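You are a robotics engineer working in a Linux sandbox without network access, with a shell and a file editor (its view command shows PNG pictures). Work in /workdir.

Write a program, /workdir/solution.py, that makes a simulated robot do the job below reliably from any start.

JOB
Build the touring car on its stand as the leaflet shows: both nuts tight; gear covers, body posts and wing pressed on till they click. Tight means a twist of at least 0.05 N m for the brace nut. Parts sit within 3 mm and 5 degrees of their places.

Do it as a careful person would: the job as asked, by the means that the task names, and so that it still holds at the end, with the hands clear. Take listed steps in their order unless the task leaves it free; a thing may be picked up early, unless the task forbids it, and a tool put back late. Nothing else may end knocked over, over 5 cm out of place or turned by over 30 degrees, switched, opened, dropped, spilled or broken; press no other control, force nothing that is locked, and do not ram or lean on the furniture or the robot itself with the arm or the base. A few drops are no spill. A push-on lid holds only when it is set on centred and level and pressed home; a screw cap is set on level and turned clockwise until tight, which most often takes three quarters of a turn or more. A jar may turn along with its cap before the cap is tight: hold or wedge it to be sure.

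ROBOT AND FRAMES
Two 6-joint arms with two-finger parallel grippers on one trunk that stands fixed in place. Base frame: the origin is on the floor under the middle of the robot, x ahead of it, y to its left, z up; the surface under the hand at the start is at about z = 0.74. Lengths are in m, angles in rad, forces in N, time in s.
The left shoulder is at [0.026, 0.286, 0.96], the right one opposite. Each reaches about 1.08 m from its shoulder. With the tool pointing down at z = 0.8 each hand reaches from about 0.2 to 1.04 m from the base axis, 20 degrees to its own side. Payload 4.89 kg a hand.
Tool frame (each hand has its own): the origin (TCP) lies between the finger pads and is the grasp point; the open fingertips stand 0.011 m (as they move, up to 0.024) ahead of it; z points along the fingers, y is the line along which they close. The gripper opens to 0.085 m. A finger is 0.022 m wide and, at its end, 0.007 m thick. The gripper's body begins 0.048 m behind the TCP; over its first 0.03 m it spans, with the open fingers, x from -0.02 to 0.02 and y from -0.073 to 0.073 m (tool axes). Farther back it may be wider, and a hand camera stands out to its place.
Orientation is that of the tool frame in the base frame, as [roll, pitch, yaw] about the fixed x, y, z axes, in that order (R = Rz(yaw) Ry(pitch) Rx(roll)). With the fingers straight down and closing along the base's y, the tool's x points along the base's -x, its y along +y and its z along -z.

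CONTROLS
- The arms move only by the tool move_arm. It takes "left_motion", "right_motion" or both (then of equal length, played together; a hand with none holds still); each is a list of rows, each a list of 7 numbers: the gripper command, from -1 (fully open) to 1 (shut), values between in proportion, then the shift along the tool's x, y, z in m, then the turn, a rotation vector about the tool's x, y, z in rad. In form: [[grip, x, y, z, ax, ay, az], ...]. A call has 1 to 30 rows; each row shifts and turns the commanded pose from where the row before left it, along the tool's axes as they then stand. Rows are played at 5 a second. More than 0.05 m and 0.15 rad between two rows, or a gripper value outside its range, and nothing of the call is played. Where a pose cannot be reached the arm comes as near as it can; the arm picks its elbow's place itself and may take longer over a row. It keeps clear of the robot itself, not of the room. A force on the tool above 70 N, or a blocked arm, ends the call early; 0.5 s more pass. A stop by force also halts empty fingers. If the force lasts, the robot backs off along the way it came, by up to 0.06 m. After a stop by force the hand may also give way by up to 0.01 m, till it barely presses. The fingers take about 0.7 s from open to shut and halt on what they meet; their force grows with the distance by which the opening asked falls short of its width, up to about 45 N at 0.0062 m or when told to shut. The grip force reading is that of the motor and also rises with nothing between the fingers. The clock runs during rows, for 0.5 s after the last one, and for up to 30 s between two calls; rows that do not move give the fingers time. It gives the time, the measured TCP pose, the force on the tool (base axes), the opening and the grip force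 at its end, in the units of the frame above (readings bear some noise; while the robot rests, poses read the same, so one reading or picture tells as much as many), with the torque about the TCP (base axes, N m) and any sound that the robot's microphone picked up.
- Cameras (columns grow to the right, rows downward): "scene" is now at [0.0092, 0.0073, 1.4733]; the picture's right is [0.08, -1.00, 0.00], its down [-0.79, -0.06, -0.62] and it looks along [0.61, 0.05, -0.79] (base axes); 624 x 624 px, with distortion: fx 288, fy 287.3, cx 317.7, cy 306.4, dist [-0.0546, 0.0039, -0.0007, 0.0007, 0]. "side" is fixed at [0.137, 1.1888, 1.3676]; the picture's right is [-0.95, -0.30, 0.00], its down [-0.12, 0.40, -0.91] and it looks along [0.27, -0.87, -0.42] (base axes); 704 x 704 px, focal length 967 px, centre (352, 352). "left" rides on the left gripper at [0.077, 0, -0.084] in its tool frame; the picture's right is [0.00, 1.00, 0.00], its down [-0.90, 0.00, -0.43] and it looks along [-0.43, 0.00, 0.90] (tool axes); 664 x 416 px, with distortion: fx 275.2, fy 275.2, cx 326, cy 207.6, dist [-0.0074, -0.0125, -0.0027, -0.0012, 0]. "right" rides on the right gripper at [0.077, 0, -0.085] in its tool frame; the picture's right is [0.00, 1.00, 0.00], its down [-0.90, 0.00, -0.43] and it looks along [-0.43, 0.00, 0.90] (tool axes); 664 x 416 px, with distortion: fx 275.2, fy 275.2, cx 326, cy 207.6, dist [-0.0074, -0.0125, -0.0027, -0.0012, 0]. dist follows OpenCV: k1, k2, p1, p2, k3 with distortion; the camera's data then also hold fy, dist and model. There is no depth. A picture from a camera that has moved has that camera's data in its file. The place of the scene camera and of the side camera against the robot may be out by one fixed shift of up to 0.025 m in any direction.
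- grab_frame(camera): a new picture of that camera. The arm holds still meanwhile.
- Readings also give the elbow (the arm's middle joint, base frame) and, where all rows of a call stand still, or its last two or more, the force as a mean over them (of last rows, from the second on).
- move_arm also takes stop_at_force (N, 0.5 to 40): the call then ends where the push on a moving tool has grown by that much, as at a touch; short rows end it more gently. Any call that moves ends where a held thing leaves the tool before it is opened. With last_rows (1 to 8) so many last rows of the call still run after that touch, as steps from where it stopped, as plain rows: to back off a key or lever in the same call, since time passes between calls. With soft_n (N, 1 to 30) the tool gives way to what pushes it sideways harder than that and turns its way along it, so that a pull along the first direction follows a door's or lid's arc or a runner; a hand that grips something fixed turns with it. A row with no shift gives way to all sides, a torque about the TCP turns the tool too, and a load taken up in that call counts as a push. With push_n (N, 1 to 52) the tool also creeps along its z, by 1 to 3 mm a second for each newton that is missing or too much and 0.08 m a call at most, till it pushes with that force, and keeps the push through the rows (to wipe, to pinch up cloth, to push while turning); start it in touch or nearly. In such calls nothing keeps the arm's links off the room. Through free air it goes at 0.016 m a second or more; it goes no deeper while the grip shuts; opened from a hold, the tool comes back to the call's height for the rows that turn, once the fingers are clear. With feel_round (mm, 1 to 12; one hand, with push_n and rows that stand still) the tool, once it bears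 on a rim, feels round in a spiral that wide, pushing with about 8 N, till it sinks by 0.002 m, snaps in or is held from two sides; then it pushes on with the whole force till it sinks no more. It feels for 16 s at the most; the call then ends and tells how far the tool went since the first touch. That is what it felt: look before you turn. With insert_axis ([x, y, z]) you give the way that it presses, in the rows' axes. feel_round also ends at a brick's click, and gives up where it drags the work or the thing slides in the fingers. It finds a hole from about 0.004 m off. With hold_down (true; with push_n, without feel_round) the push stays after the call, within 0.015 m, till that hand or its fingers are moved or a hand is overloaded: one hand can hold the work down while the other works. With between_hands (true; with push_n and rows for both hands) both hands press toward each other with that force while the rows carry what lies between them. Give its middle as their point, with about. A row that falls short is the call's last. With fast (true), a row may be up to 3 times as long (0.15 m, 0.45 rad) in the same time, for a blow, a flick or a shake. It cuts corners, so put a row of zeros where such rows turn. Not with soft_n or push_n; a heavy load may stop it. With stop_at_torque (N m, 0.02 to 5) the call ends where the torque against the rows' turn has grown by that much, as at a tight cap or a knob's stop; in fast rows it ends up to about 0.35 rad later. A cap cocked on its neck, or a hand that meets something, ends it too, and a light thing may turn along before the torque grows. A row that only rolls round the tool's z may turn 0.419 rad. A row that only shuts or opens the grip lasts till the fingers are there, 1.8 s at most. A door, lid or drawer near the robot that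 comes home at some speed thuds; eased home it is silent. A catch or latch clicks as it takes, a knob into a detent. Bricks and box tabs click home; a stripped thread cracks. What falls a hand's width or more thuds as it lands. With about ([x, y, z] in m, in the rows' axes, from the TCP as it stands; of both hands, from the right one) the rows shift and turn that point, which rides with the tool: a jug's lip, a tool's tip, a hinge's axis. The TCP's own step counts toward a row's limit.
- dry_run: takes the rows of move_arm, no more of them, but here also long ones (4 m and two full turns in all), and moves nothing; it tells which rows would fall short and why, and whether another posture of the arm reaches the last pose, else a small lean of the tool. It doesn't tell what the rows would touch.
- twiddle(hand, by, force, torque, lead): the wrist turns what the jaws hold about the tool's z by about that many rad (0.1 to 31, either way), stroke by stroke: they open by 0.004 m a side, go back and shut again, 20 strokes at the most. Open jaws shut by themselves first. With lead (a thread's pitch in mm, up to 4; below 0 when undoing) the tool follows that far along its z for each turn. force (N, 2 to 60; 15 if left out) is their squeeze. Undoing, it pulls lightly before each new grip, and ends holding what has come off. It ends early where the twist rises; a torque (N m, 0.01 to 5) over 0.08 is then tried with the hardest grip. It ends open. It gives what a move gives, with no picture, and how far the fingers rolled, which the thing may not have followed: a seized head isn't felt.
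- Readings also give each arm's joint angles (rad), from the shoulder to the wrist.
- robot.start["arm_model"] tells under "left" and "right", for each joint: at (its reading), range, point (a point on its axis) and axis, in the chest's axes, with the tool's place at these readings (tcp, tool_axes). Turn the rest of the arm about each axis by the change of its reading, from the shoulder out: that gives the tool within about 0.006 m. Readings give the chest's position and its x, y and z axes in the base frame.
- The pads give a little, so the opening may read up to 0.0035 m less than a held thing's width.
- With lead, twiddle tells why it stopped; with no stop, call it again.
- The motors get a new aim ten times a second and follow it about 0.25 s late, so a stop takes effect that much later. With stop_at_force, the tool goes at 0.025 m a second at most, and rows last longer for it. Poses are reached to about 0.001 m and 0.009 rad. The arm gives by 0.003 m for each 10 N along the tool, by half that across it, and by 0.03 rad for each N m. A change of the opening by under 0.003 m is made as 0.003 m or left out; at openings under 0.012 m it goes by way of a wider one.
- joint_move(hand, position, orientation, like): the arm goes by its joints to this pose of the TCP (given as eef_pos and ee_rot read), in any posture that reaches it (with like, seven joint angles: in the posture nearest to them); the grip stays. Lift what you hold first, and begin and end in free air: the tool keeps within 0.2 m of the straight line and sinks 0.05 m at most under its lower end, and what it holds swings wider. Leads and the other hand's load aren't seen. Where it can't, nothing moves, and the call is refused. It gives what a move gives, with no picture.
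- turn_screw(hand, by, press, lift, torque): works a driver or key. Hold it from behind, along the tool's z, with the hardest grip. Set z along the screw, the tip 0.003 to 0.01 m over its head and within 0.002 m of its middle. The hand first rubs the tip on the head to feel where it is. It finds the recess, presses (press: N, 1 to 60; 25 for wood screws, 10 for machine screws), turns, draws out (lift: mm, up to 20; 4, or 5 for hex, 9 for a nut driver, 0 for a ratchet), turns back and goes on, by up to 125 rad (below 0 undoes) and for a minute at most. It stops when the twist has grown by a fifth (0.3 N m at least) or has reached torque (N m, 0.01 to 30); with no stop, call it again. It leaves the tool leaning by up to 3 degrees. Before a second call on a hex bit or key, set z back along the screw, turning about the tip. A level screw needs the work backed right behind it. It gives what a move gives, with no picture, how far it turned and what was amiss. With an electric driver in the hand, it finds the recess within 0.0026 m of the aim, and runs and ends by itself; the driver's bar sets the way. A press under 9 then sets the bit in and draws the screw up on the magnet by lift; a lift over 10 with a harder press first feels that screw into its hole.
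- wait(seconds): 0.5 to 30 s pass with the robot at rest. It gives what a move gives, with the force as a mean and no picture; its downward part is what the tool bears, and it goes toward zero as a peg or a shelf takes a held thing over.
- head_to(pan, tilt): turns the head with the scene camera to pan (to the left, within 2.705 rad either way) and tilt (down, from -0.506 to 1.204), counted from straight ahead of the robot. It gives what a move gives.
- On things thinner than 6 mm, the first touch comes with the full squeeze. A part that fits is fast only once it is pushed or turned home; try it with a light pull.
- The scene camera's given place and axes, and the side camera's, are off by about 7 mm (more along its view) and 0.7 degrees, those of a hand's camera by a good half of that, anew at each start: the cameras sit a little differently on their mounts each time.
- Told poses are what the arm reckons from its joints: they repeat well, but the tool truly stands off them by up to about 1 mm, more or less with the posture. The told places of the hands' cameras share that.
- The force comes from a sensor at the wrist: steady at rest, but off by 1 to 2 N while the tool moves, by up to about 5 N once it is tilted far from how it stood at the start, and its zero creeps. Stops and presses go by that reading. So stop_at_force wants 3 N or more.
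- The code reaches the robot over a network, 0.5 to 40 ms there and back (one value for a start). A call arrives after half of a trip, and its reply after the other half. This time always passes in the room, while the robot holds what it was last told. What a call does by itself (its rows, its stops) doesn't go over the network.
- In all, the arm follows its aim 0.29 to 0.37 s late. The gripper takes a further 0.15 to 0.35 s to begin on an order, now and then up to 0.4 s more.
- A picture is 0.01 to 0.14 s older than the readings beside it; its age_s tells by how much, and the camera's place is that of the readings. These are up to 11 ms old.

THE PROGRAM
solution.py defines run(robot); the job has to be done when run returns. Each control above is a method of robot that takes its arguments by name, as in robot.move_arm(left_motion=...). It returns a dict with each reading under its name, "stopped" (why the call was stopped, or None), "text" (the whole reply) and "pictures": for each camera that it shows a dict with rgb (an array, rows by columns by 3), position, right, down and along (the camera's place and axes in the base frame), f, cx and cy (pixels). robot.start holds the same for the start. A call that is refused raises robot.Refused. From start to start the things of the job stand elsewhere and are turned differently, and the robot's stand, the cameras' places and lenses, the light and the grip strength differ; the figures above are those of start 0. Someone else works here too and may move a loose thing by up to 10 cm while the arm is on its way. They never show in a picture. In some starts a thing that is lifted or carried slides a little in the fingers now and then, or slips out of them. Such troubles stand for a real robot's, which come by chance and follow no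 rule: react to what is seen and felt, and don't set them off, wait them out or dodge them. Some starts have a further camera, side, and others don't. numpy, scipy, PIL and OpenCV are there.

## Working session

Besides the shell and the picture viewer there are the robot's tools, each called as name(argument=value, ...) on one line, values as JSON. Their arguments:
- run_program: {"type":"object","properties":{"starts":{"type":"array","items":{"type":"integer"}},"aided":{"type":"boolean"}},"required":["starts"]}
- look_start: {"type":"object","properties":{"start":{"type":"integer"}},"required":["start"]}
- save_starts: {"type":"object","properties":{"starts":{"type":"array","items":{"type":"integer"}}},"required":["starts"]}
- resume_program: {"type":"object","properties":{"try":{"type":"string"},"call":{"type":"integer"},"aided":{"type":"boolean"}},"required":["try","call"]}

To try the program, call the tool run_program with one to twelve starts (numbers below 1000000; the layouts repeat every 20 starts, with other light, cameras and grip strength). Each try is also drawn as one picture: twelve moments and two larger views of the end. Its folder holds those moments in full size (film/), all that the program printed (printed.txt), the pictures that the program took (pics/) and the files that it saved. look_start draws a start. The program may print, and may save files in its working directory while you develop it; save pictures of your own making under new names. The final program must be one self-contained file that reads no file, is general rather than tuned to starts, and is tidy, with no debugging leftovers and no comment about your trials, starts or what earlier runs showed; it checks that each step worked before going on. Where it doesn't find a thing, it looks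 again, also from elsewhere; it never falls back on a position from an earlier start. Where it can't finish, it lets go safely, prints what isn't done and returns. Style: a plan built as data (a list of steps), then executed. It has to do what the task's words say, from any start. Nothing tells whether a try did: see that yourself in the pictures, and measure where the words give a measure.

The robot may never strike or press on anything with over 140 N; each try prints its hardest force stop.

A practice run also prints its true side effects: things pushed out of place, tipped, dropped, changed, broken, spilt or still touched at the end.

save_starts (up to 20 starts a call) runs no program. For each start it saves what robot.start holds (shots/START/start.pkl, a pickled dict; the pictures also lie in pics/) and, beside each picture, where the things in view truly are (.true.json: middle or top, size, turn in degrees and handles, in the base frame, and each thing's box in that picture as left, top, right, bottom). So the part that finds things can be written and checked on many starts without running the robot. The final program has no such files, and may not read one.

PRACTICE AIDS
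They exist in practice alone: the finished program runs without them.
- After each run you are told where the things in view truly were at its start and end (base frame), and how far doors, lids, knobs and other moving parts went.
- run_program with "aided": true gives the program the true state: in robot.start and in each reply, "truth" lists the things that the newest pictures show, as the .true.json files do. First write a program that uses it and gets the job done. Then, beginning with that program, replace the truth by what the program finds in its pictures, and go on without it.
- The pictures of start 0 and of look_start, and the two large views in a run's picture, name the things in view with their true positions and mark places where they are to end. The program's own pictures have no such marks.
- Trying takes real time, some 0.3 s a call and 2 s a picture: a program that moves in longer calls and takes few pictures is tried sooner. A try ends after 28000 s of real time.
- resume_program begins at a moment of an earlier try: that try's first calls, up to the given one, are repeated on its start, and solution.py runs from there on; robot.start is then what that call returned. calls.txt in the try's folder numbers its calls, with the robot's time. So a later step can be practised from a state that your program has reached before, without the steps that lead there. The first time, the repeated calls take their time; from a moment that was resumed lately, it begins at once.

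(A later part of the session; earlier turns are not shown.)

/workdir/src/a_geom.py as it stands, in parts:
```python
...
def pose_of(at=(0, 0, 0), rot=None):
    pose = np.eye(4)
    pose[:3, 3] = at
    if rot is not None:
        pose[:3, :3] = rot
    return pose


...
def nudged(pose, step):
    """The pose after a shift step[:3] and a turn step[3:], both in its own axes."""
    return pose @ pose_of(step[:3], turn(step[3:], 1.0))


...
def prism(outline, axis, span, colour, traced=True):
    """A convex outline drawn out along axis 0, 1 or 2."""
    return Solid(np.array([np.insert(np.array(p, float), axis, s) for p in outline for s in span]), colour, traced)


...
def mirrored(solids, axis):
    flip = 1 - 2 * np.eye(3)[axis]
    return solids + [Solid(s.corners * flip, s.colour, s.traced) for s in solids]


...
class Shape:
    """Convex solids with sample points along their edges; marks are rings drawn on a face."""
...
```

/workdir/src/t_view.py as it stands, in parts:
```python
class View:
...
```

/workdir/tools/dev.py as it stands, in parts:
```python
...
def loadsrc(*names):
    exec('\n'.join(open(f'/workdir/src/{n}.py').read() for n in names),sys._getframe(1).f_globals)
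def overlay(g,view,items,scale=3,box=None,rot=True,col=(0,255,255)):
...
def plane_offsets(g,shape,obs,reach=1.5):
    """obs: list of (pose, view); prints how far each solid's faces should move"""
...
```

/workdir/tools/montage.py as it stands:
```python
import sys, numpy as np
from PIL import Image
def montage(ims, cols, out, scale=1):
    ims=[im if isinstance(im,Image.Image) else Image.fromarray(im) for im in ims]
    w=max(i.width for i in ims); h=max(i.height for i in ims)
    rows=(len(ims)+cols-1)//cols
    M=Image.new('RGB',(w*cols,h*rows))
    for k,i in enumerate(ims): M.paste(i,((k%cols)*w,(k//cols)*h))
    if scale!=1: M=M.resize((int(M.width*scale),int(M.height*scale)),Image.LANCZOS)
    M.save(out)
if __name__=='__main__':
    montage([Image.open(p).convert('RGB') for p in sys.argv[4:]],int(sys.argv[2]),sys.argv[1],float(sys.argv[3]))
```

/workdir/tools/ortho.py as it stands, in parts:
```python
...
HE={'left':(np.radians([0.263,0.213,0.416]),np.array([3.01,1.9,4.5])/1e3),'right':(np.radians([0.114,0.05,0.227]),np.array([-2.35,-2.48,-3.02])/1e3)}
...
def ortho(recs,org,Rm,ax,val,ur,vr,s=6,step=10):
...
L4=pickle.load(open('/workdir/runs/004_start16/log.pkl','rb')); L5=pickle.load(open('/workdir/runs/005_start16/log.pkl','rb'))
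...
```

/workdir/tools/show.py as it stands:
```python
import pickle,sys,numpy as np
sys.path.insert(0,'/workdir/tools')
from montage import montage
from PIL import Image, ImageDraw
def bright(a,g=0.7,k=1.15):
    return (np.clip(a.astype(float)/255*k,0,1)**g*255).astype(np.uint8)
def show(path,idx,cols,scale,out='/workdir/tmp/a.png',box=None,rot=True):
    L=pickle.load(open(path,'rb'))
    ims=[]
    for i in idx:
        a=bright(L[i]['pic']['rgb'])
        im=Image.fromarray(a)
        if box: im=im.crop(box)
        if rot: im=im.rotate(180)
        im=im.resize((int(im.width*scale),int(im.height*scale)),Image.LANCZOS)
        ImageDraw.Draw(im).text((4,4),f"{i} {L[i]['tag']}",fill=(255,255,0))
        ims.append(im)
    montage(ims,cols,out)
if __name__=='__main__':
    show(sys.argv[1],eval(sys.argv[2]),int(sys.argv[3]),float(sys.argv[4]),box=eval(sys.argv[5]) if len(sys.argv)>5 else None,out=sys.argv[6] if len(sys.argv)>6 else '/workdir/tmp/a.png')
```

View /workdir/tmp/a.png

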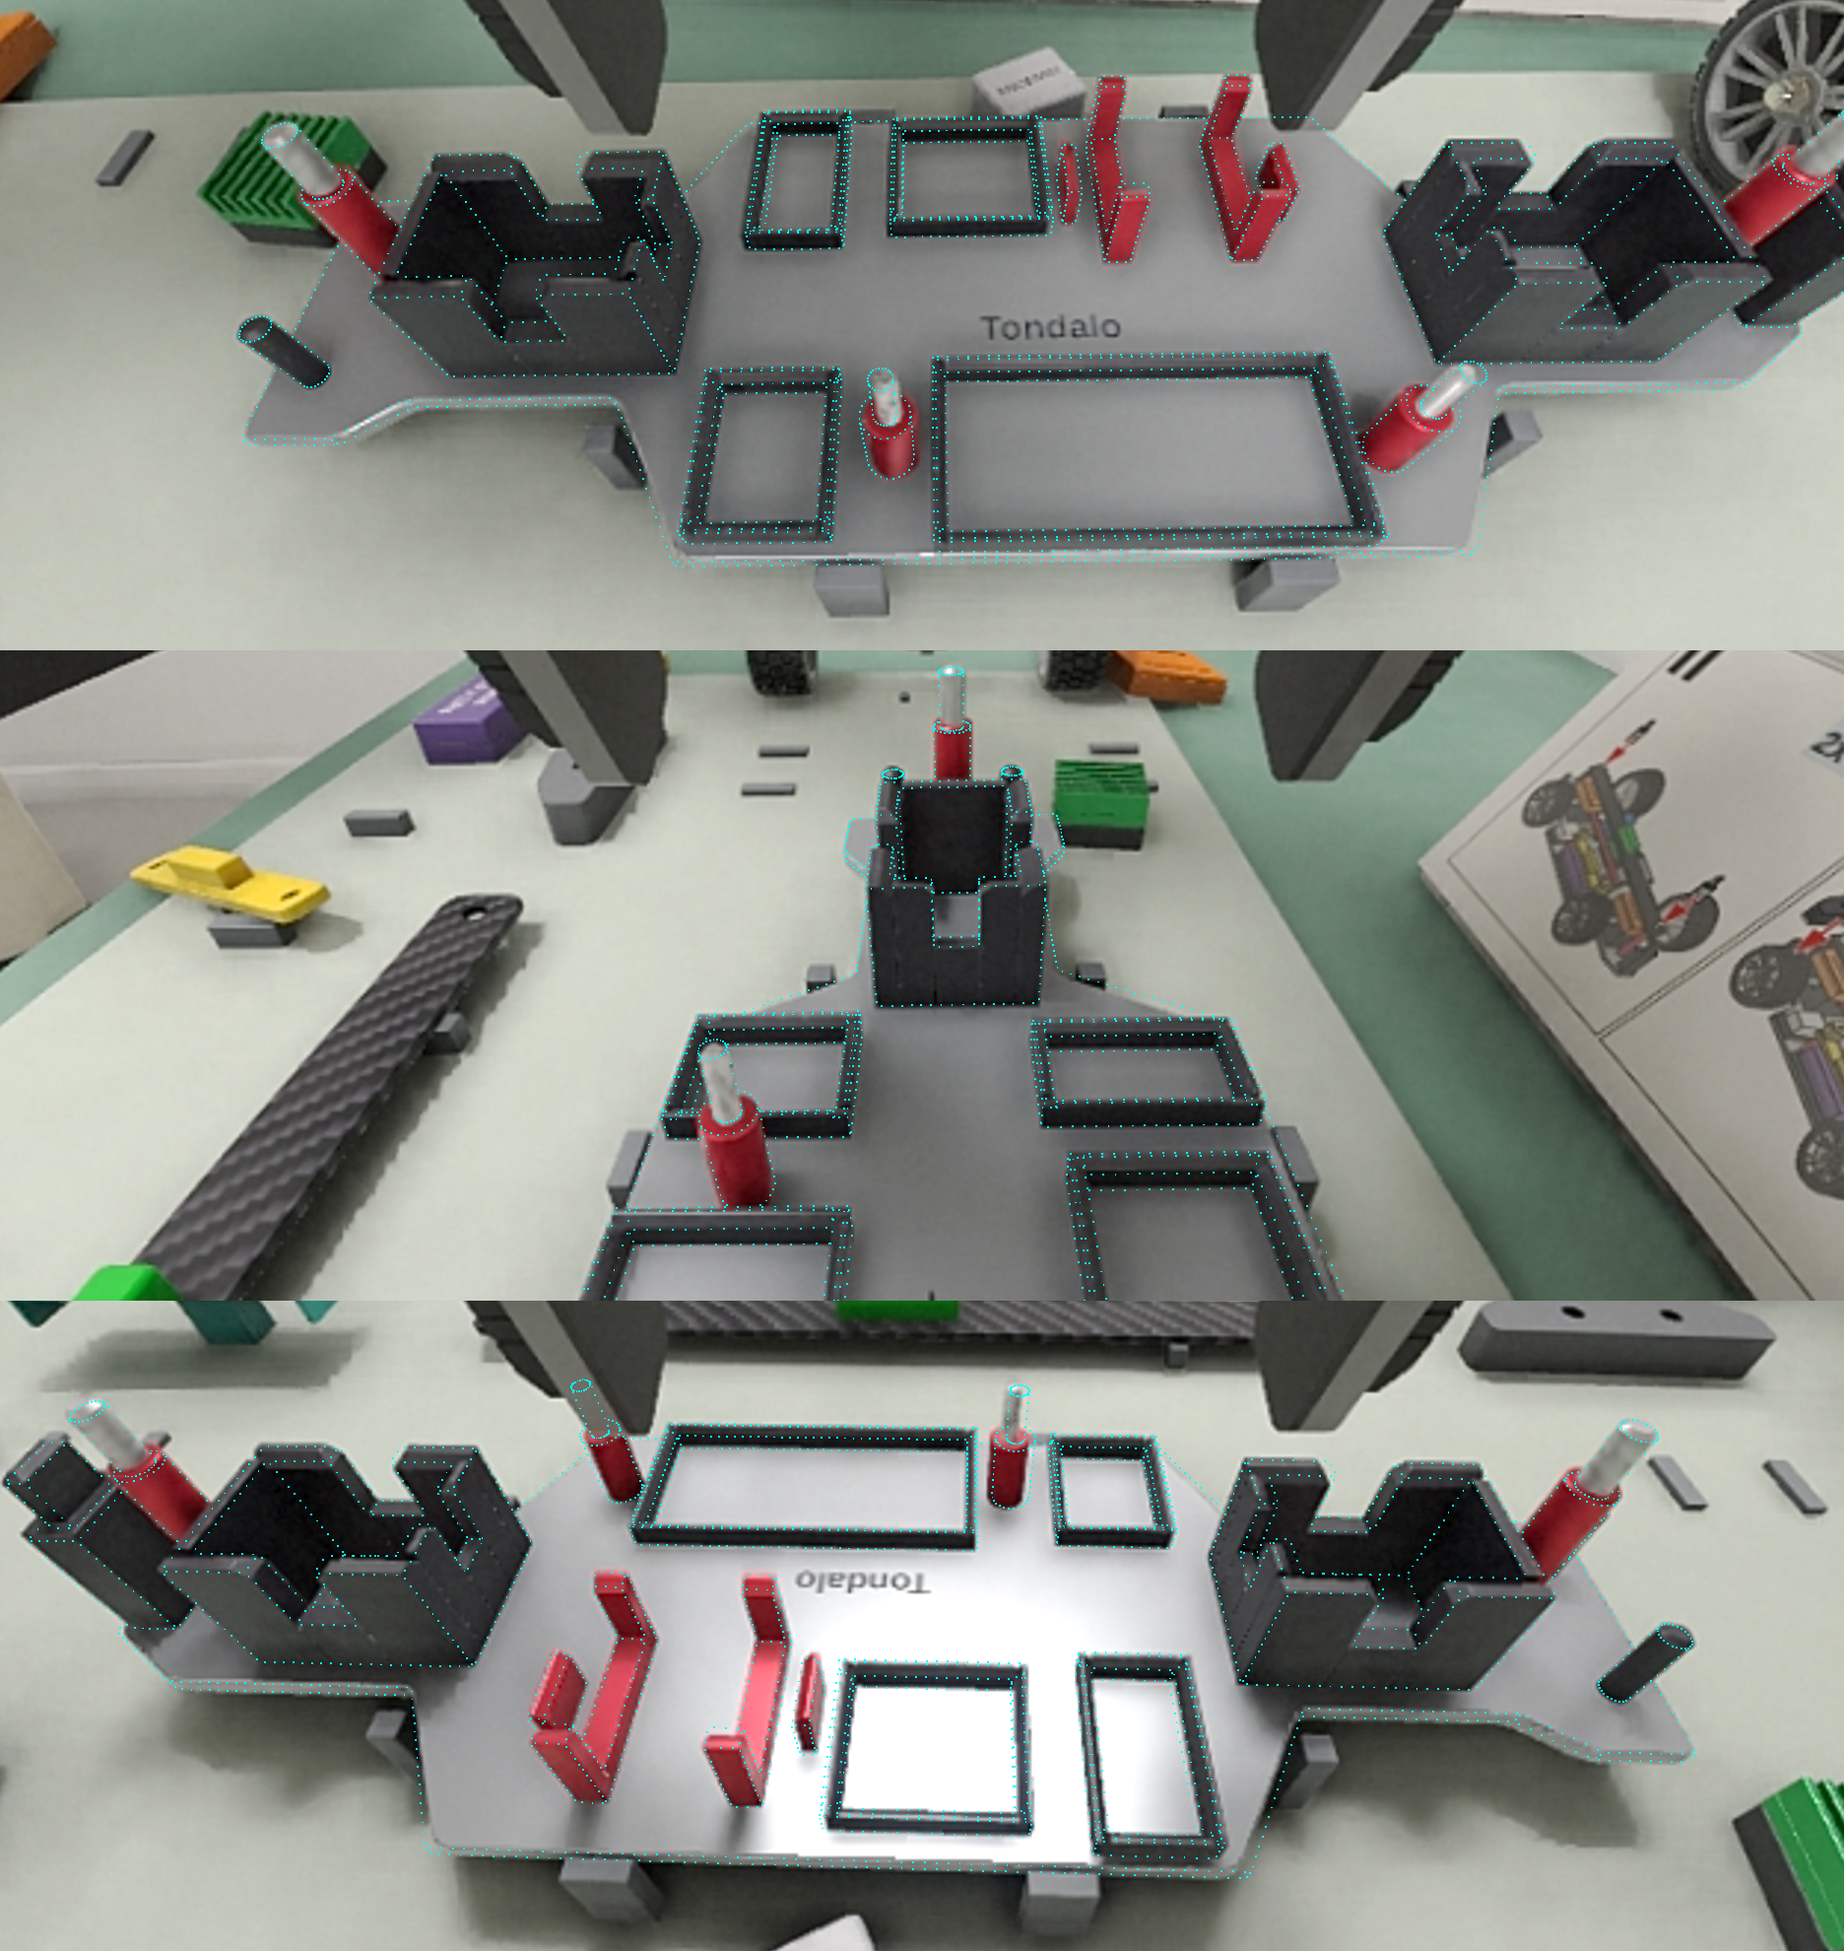

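```bash
cd /workdir; python3 - <<'E' 2>/dev/null
import sys; sys.path.insert(0,'/workdir/tools')
from ortho import *
def fr(x,y,z,yaw,tilt=0): return np.array([x,y,z]),Rot.from_euler('yz',[tilt,yaw],degrees=True).as_matrix()
s=7
ims=[ortho([L5[55]],*fr(.484,-.241,.765,-90),'y',0,(-35,35),(-22,22),s=s*1.3,step=5),
ortho([L5[7]],*fr(.462,-.093,.748,80),'z',27,(-35,35),(-22,22),s=s*1.3,step=5),
ortho([L5[32]],*fr(.462,-.093,.748,80),'x',-4,(-35,35),(-4,40),s=s*1.3,step=5),
ortho([L5[56]],*fr(.484,-.376,.769,-90),'y',0,(-95,-25),(-22,22),s=s*1.3,step=5),
ortho([L5[64]],*fr(.484,-.376,.769,-90),'z',0,(25,95),(-22,22),s=s*1.3,step=5),
ortho([L5[9]],*fr(.55,.124,.748,0),'z',16,(-35,35),(-2,48),s=s*1.15,step=5),
ortho([L5[45]],*fr(.673,.229,.778,-89),'z',0,(-35,35),(-22,22),s=s*1.3,step=5),
ortho([L5[45]],*fr(.673,.229,.778,-89),'z',0,(-35,35),(46,90),s=s*1.3,step=5),
ortho([L5[24]],*fr(.479,.246,.7545,70),'z',0,(-25,25),(-18,18),s=s*1.6,step=5),
ortho([L5[70]],*fr(.55,-.36,.748,0),'y',-55,(-35,35),(-2,42),s=s*1.3,step=5),
ortho([L5[58]],*fr(.55,-.36,.748,-90),'y',-8,(-50,20),(-2,42),s=s*1.3,step=5),
ortho([L5[59]],*fr(.581,-.484,.740,-90),'y',0,(-20,20),(-6,22),s=s*2,step=5),
]
montage(ims,3,'/workdir/tmp/a.png')
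ims=[ortho([L5[8]],*fr(.459,.048,.758,153,10),'z',-2,(-60,60),(-15,15),s=s,step=5),
ortho([L5[15]],*fr(.459,.048,.758,153,10),'y',0,(-60,60),(-15,15),s=s,step=5),
ortho([L5[52]],*fr(.552,-.108,.748,-90),'z',11,(-145,-25),(-15,15),s=s,step=5),
ortho([L5[53]],*fr(.552,-.108,.748,-90),'z',21,(-60,60),(-15,15),s=s,step=5),
ortho([L5[63],L5[82]],*fr(.55,-.36,.748,-90),'z',28,(-70,50),(-25,25),s=s,step=5),
ortho([L4[21]],*fr(.731,.085,.748,-7),'z',20,(-60,60),(-25,25),s=s,step=5),
ortho([L5[44]],*fr(.673,.229,.778,-89),'x',0,(-90,30),(-35,35),s=s,step=5),
ortho([L4[32]],*fr(.731,.085,.748,-7),'x',-15,(-60,60),(-5,35),s=s,step=5),
]
montage(ims,2,'/workdir/tmp/b.png')
E
```

```text
(no output)
```

View /workdir/tmp/a.png

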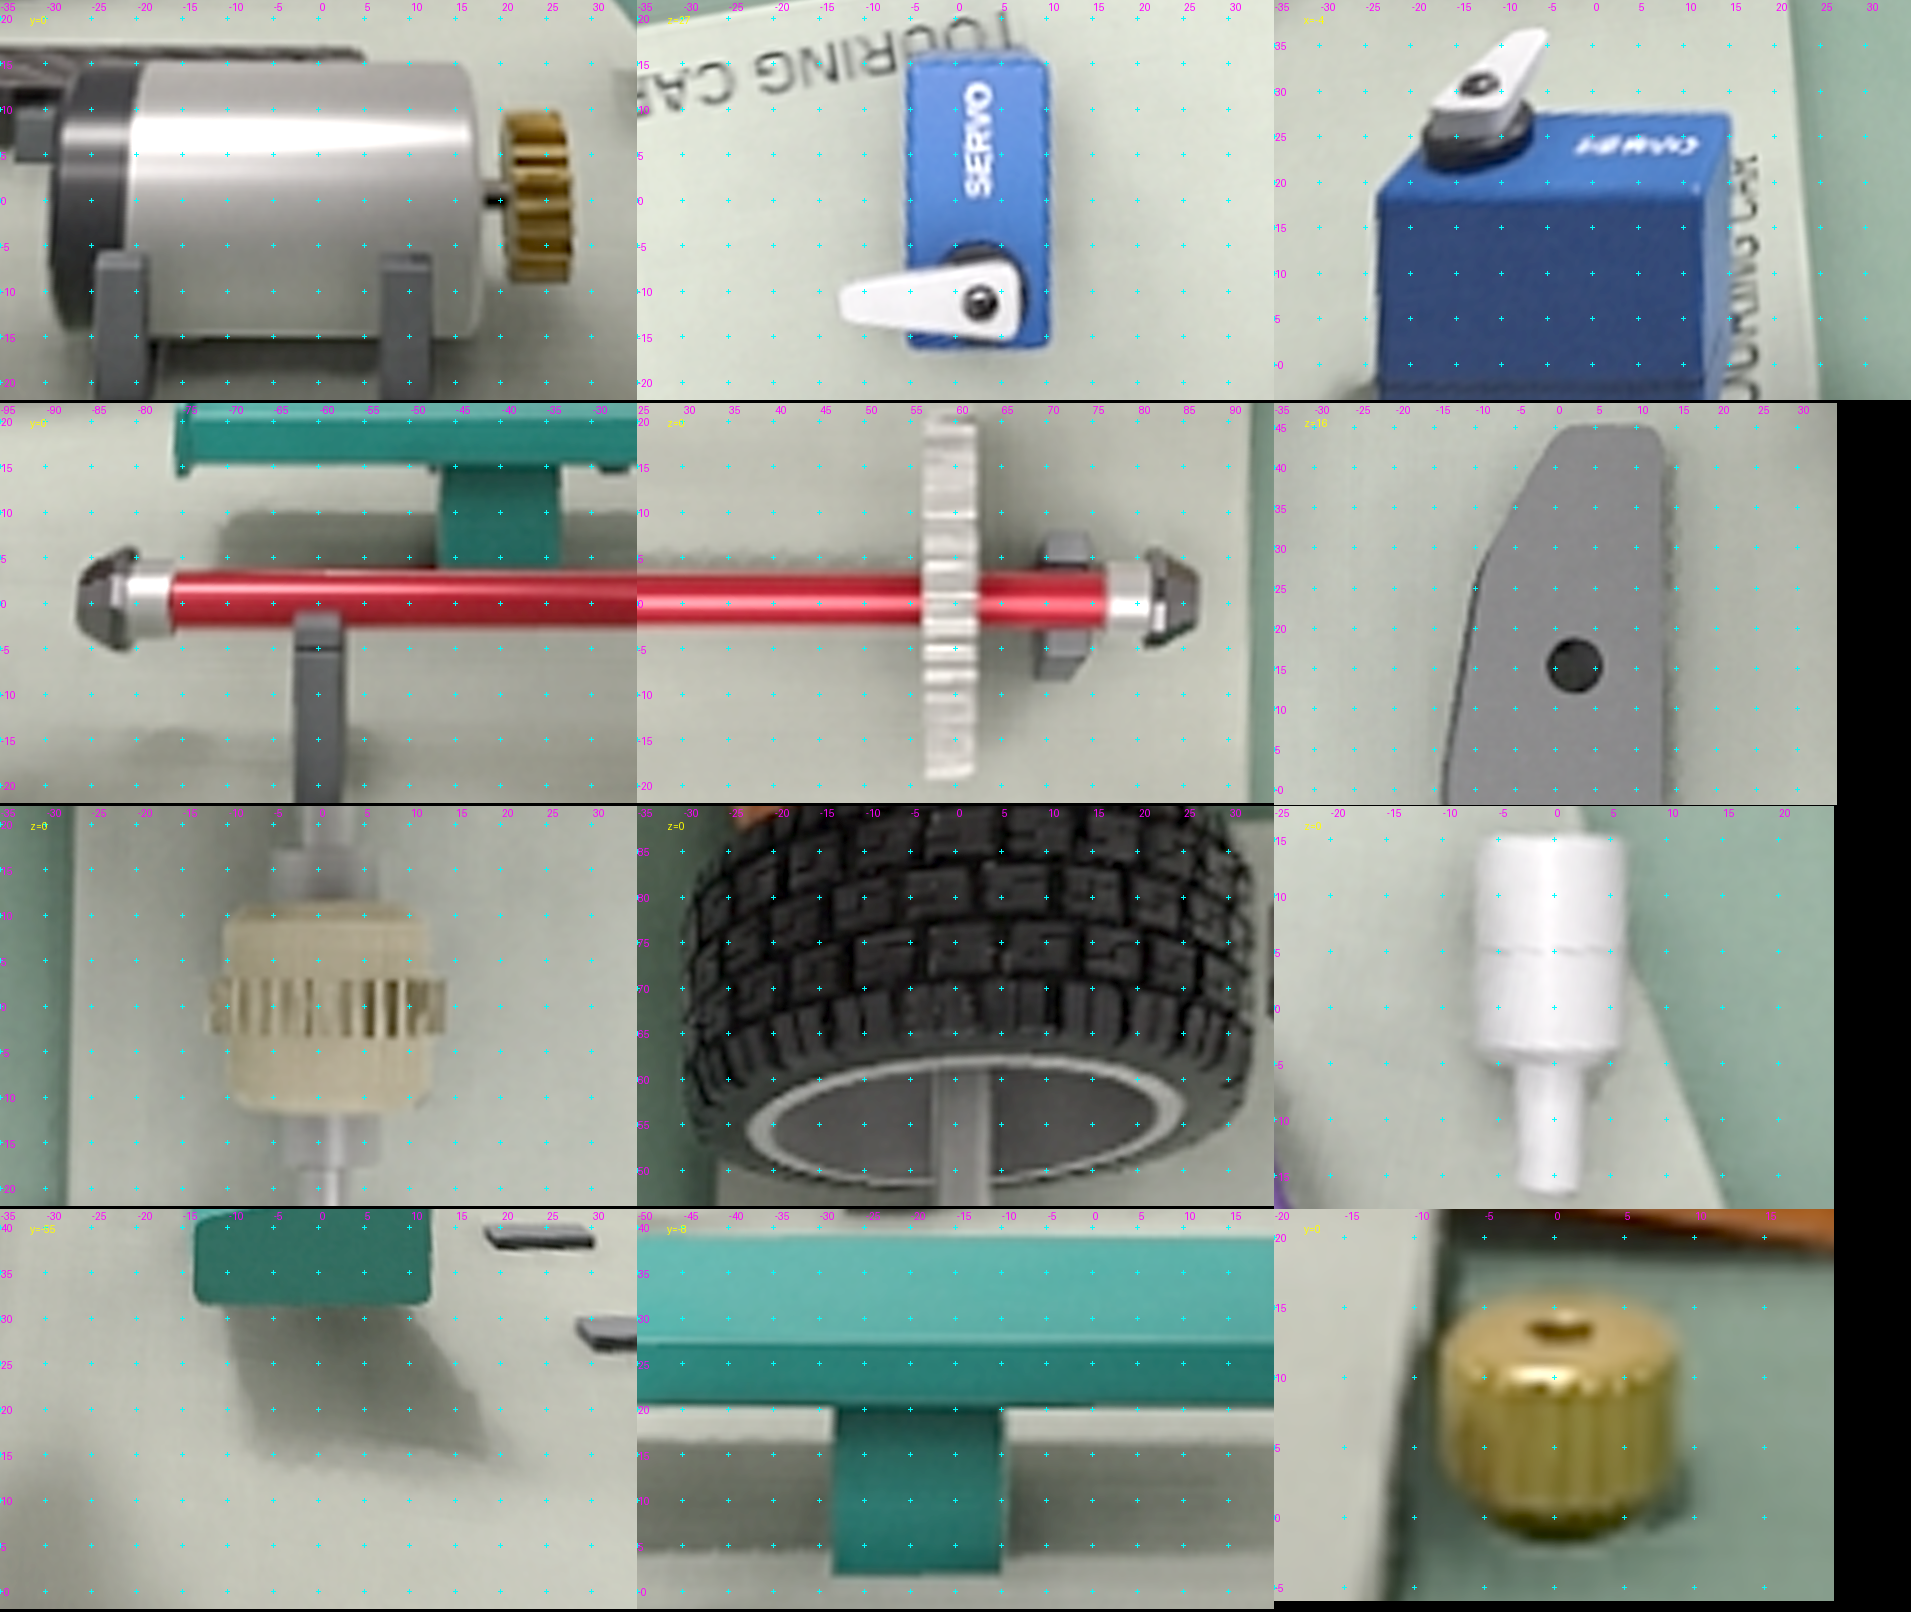

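View /workdir/tmp/b.png

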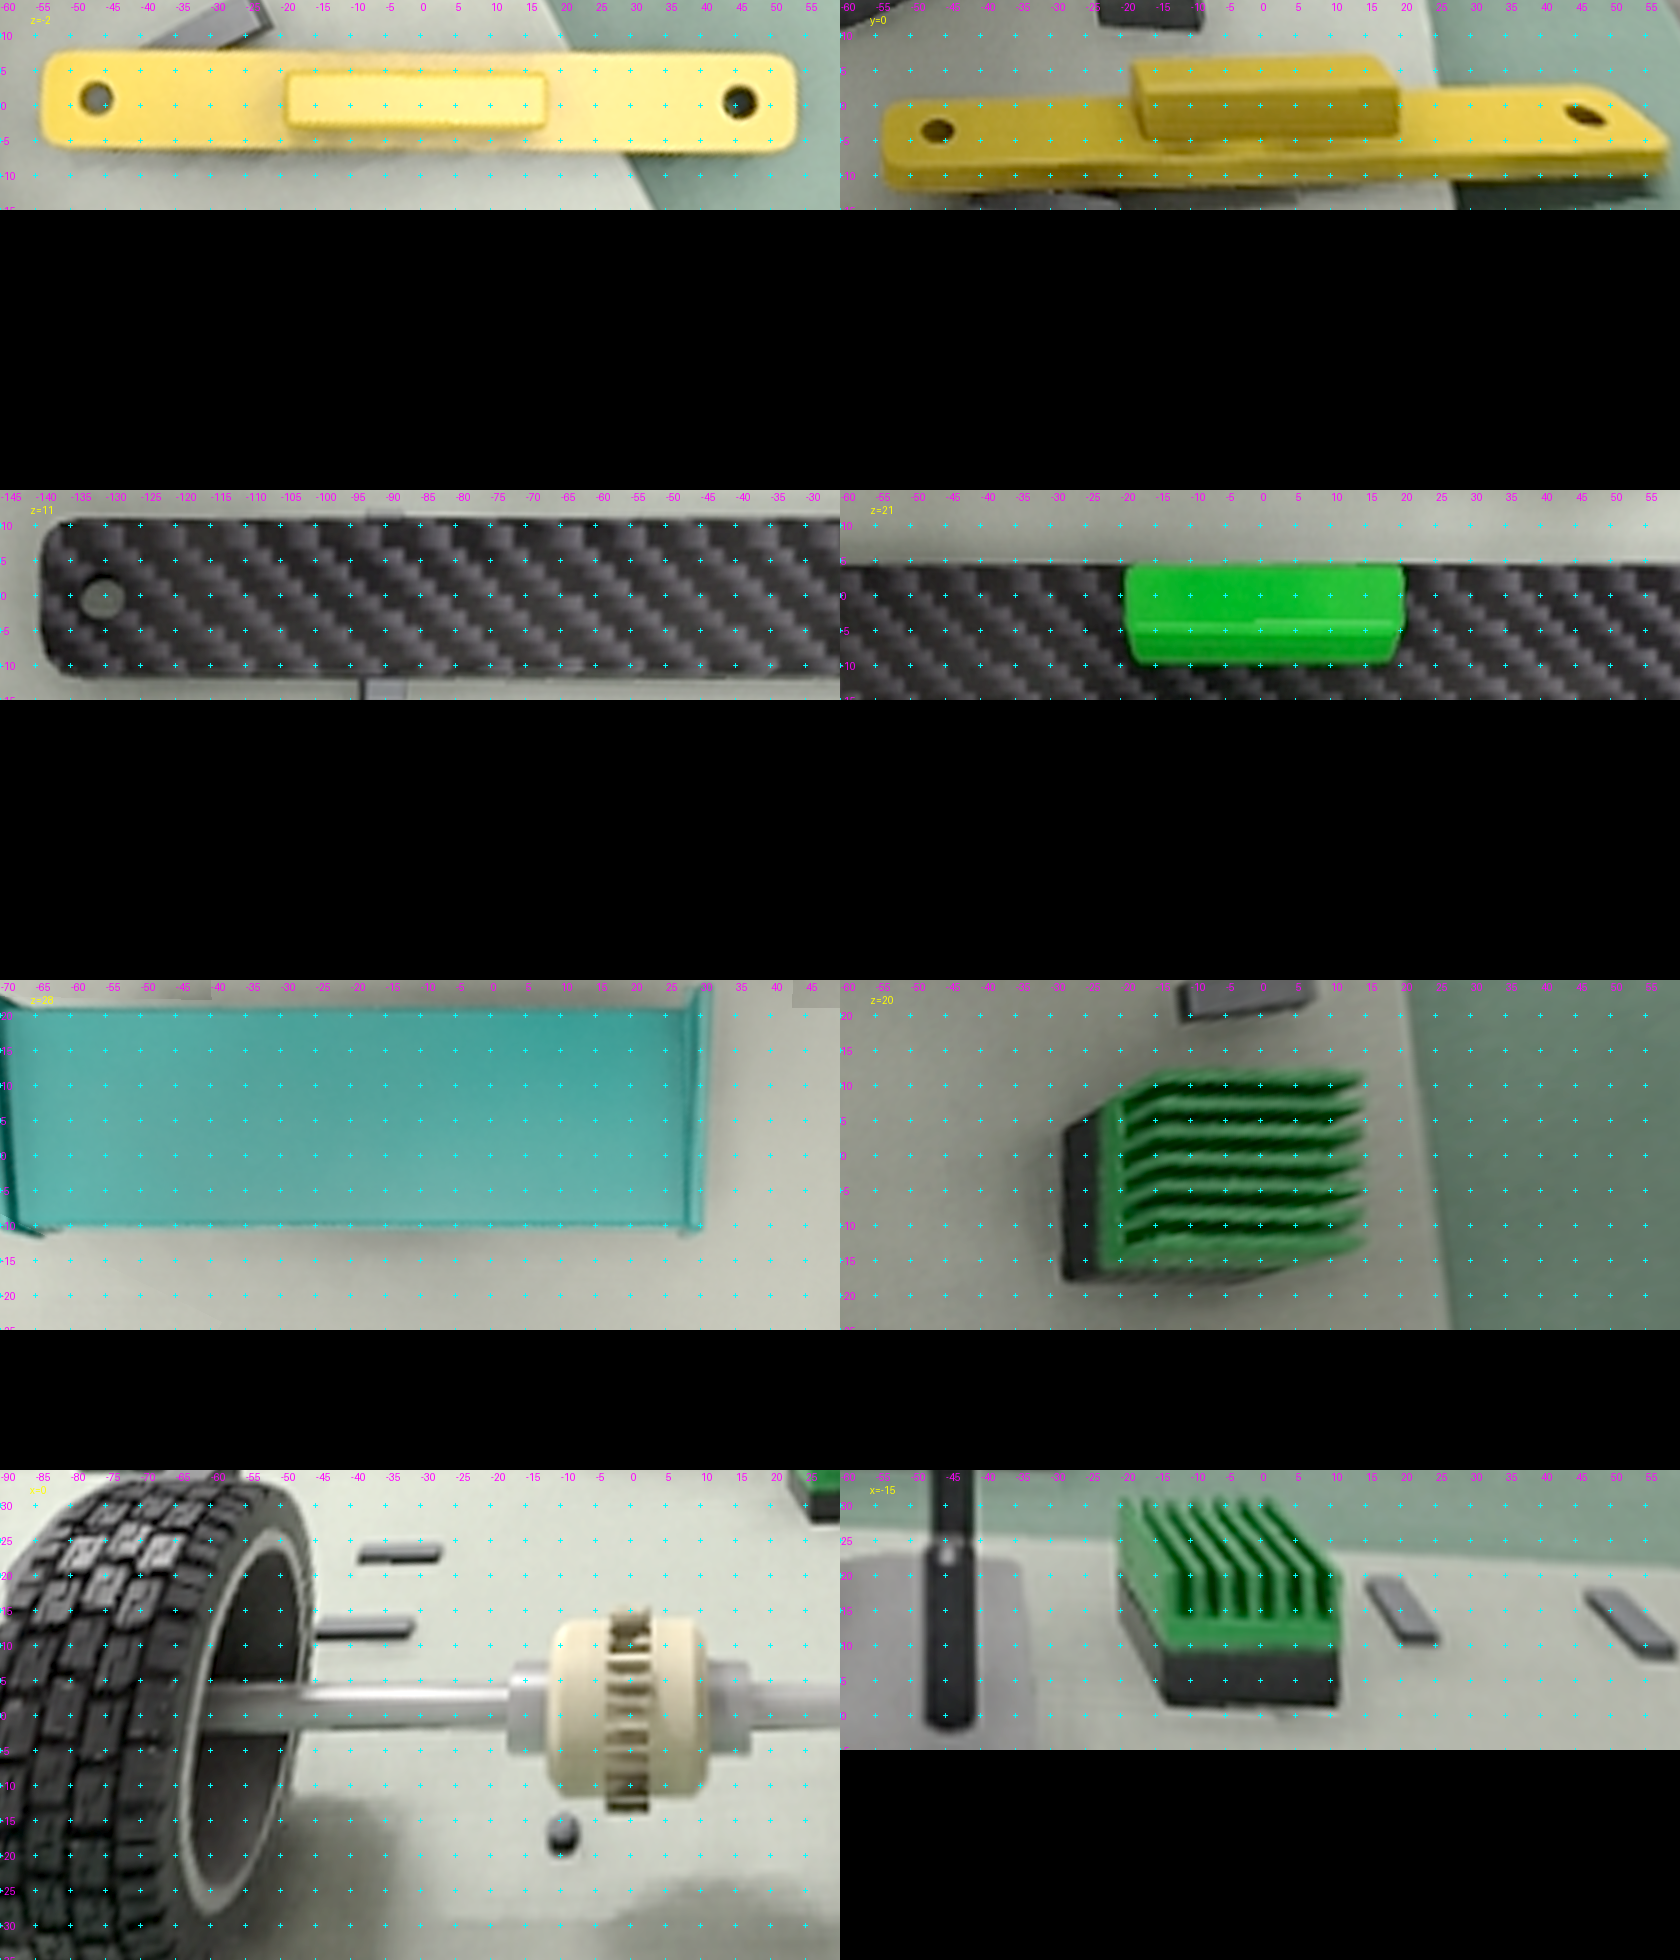

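```bash
cd /workdir; cat > src/t_parts.py <<'E'
def rounded(a, b, r):
    return [(sx * (a - dx), sy * (b - dy)) for sx in (-1, 1) for sy in (-1, 1) for dx, dy in ((0, r), (r, 0))]
SH = dict(
 battery=lambda: Shape([box((-36, 36), (-15, 15), (0, 19), 'purple')]),
 brace=lambda: Shape([prism(rounded(54, 7, 1.5), 2, (0, 4), 'yellow'), box((-18, 18), (-4, 4), (4, 12), 'yellow')], marks=[((s * 46, 0, z), n, 5) for s in (-1, 1) for z, n in ((4, Z), (0, -Z))]),
 receiver=lambda: Shape([box((-10, 10), (-13, 13), (0, 16), 'white')]),
 servo=lambda: Shape([box((-7.5, 7.5), (-16, 16), (0, 27), 'blue'), rod(2, (0, -10), [(27, 11), (30, 11)], 'black'), prism([(4, -14), (4, -6), (-15, -8), (-15, -12)], 2, (30, 32.5), 'white')]),
 esc=lambda: Shape([box((-15, 15), (-13, 13), (0, 8), 'black'), box((-15, 15), (-13, 13), (8, 20), 'green')]),
 motor=lambda: Shape([rod(0, (0, 0), [(-22, 28), (-15, 28)], 'black'), rod(0, (0, 0), [(-15, 28), (22, 28)], 'steel'), rod(0, (0, 0), [(22, 3), (26, 3)], 'steel'), rod(0, (0, 0), [(26, 17.5), (32, 17.5)], 'brass')]),
 axle=lambda: Shape([rod(1, (0, 0), [(-3, 25.5), (3, 25.5)], 'cream')] + mirrored([rod(1, (0, 0), [(3, 22), (9.5, 22), (11, 19.5)], 'cream'), rod(1, (0, 0), [(11, 12), (17, 12)], 'steel'), rod(1, (0, 0), [(17, 6), (58, 6)], 'steel'), rod(1, (0, 0), [(58, 54), (61, 60), (79, 60), (82, 54)], 'black')], 1), marks=[((0, s * 58, 0), (0, -s, 0), 46) for s in (-1, 1)] + [((0, s * 82, 0), (0, s, 0), 46) for s in (-1, 1)]),
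 shaft=lambda: Shape([rod(0, (0, 0), [(-76, 6), (56, 6)], 'red'), rod(0, (0, 0), [(56, 36.5), (62, 36.5)], 'white'), rod(0, (0, 0), [(62, 6), (76, 6)], 'red')] + mirrored([rod(0, (0, 0), [(76, 8), (81, 8)], 'steel'), rod(0, (0, 0), [(81, 10.5), (82, 10.5), (86, 6)], 'grey')], 0)),
 deck=lambda: Shape([prism(rounded(140, 11, 3), 2, (0, 3), 'black'), box((-20, 20), (-4.5, 4.5), (3, 13), 'green')], marks=[((s * 131, 0, z), n, 6.5) for s in (-1, 1) for z, n in ((3, Z), (0, -Z))], spacing=2),
 bumper=lambda: Shape([prism([(-16.2, 0)] + [(x, s * y) for s in (-1, 1) for x, y in ((-12.6, 27), (-3, 44), (0, 46), (8.5, 46), (11, 43.5))], 2, (0, 16), 'grey')], marks=[((0, s * 16, z), n, 7) for s in (-1, 1) for z, n in ((16, Z), (0, -Z))]),
 nut=lambda: Shape([rod(2, (0, 0), [(0, 10), (3, 10)], 'brass'), rod(2, (0, 0), [(3, 16), (13, 16)], 'brass')], marks=[((0, 0, 13), Z, 4.2), ((0, 0, 0), -Z, 4.2)], spacing=1),
 cover=lambda: Shape([box((-26, 26), (-20, 20), (0, 12.5), 'orange')]),
 post=lambda: Shape([rod(2, (0, 0), [(0, 13), (19, 13), (20, 11)], 'white'), rod(2, (0, 0), [(20, 6.4), (32, 5.2)], 'white')], marks=[((0, 0, 0), -Z, 7)], spacing=1),
 wing=lambda: Shape([box((-6, 6), (-9, 9), (0, 18), 'teal'), prism([(-9, 18), (-9, 24), (21, 29), (21, 25)], 1, (-47, 47), 'teal')] + mirrored([prism([(-10, 17), (-10, 26), (24, 34), (24, 17)], 1, (47, 49), 'teal')], 1)),
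)
E
cat > tmp/f2.py <<'E'
import sys; sys.path.insert(0,'/workdir/tools')
from dev import *
loadsrc('a_geom','t_view','t_parts')
import ortho
def mk(r):
    v=View(r['pic']); w,t=ortho.HE[r['cam']]; v.pose=nudged(v.told,np.r_[t*1e3,w]); v.open[245:,:255]=0; v.open[245:,400:]=0; v.open[385:]=0; v.rec=r; return v
L5=ortho.L5; L4=ortho.L4
def P(x,y,z,yaw,tilt=0,roll=0): return pose_of((x,y,z),Rotation.from_euler('xyz',[roll,tilt,yaw],degrees=True).as_matrix())
def tag(t): return [r for r in L5 if r['tag'].startswith(t)]
J=dict(battery=(P(485,182,748,-90),tag('battery')),brace=(P(459,48,752,153,8),tag('brace')),servo=(P(462.5,-90.5,748,80),[L5[i] for i in (4,7,16,28,32)]),
 esc=(P(731,85,748,-7),[L4[i] for i in (20,21,32,33,44,45,56,70,83)]),receiver=(P(757,-110,748,-153),[L4[i] for i in (42,48,84,85,86,87,79,80)]),
 motor=(P(484,-236,765,-90),tag('motor')),axle=(P(673,229,778,-89),tag('axle')),shaft=(P(484,-376,769,-90),tag('shaft')),deck=(P(552,-108,756,-90),tag('deck')),
 bumper=(P(552.4,124,748,0),tag('bumper')),nut=(P(581,-484,740,0),tag('nut')),cover=(P(653,-497,745,92,-9),tag('cover')),post=(P(473.5,261,754.5,-70,90),tag('post')),wing=(P(549,-341,748,0),tag('wing')))
ims=[]
for n in sys.argv[1:]:
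    sh=SH[n](); p,recs=J[n]; V=[mk(r) for r in recs]
    p,info,s=fit(sh,p,V,reaches=(8,6,4,3,2,2,2))
    print('==',n,p[:3,3].round(1),Rotation.from_matrix(p[:3,:3]).as_euler('xyz',degrees=True).round(1),round(s,2))
    obs=[(fit(sh,p,[v],reaches=(2,1.5),spread=(.06,.06,.06,.0004,.0004,.0004))[0],v) for v in V]
    plane_offsets(globals(),sh,obs,2)
    for k in np.linspace(0,len(V)-1,4).astype(int): ims.append(overlay(globals(),V[k],[(sh,obs[k][0])],scale=4,box=max(30,min(sh.radius*2.4,110))).resize((480,384),Image.LANCZOS))
montage(ims,4,'tmp/a.png')
E
python3 tmp/f2.py wing nut post servo brace
```

```text
== wing [ 549.  -341.   751.2] [ 0.3 -0.1 -0.1] 0.36
1 teal [ 6.  0. 24.] n[ 0.2  0.  -1. ]:+0.21 n[-0.2 -0.   1. ]:+0.02 x=-9.0:+0.09 x=21.0:-0.18 y=-47.0:+0.08
2 teal [ 7.  48.  23.5] n[-0.2 -0.   1. ]:+0.02 y=47.0:+0.03 y=49.0:-0.05
3 teal [  7.  -48.   23.5] n[-0.2  0.   1. ]:-0.01 x=-10.0:+0.19 y=-47.0:-0.30 y=-49.0:-0.14
== nut [ 581.  -484.3  739.6] [ 0.7 -2.5  0.1] 0.49
1 brass [-0. -0.  8.] cx:-0.06 cy:+0.03 dia:+0.09 hi:-0.15
== post [471.3 259.  754. ] [-178.6   89.8  121.5] 0.16
0 white [-0. -0. 13.] cx:+0.01 cy:+0.03 dia:-0.06 lo:+0.08 hi:+0.02
== servo [463.2 -91.  748.2] [-1.8  0.7 79.4] 0.39
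0 blue [ 0.   0.  13.5] x=-7.5:-0.14 x=7.5:+0.15 y=-16.0:+0.12 y=16.0:-0.27 z=-0.0:+0.20 z=27.0:-0.10
1 black [ -0.  -10.   28.5] cy:+0.09
2 white [ -5.5 -10.   31.2] n[-0.1  1.  -0. ]:+0.01 n[-0.1 -1.   0. ]:-0.10 z=32.5:+0.04
== brace [460.1  47.  752.3] [ -5.2   8.9 152.6] 0.5
0 yellow [0. 0. 2.] x=-54.0:+0.14 x=54.0:-0.13 y=-7.0:+0.09 y=7.0:-0.07 z=-0.0:+0.07 z=4.0:-0.11
1 yellow [0. 0. 8.] x=-18.0:+0.19 x=18.0:-0.13 y=-4.0:+0.49 y=4.0:-0.14 z=12.0:-0.40 z=4.0:+0.27
```

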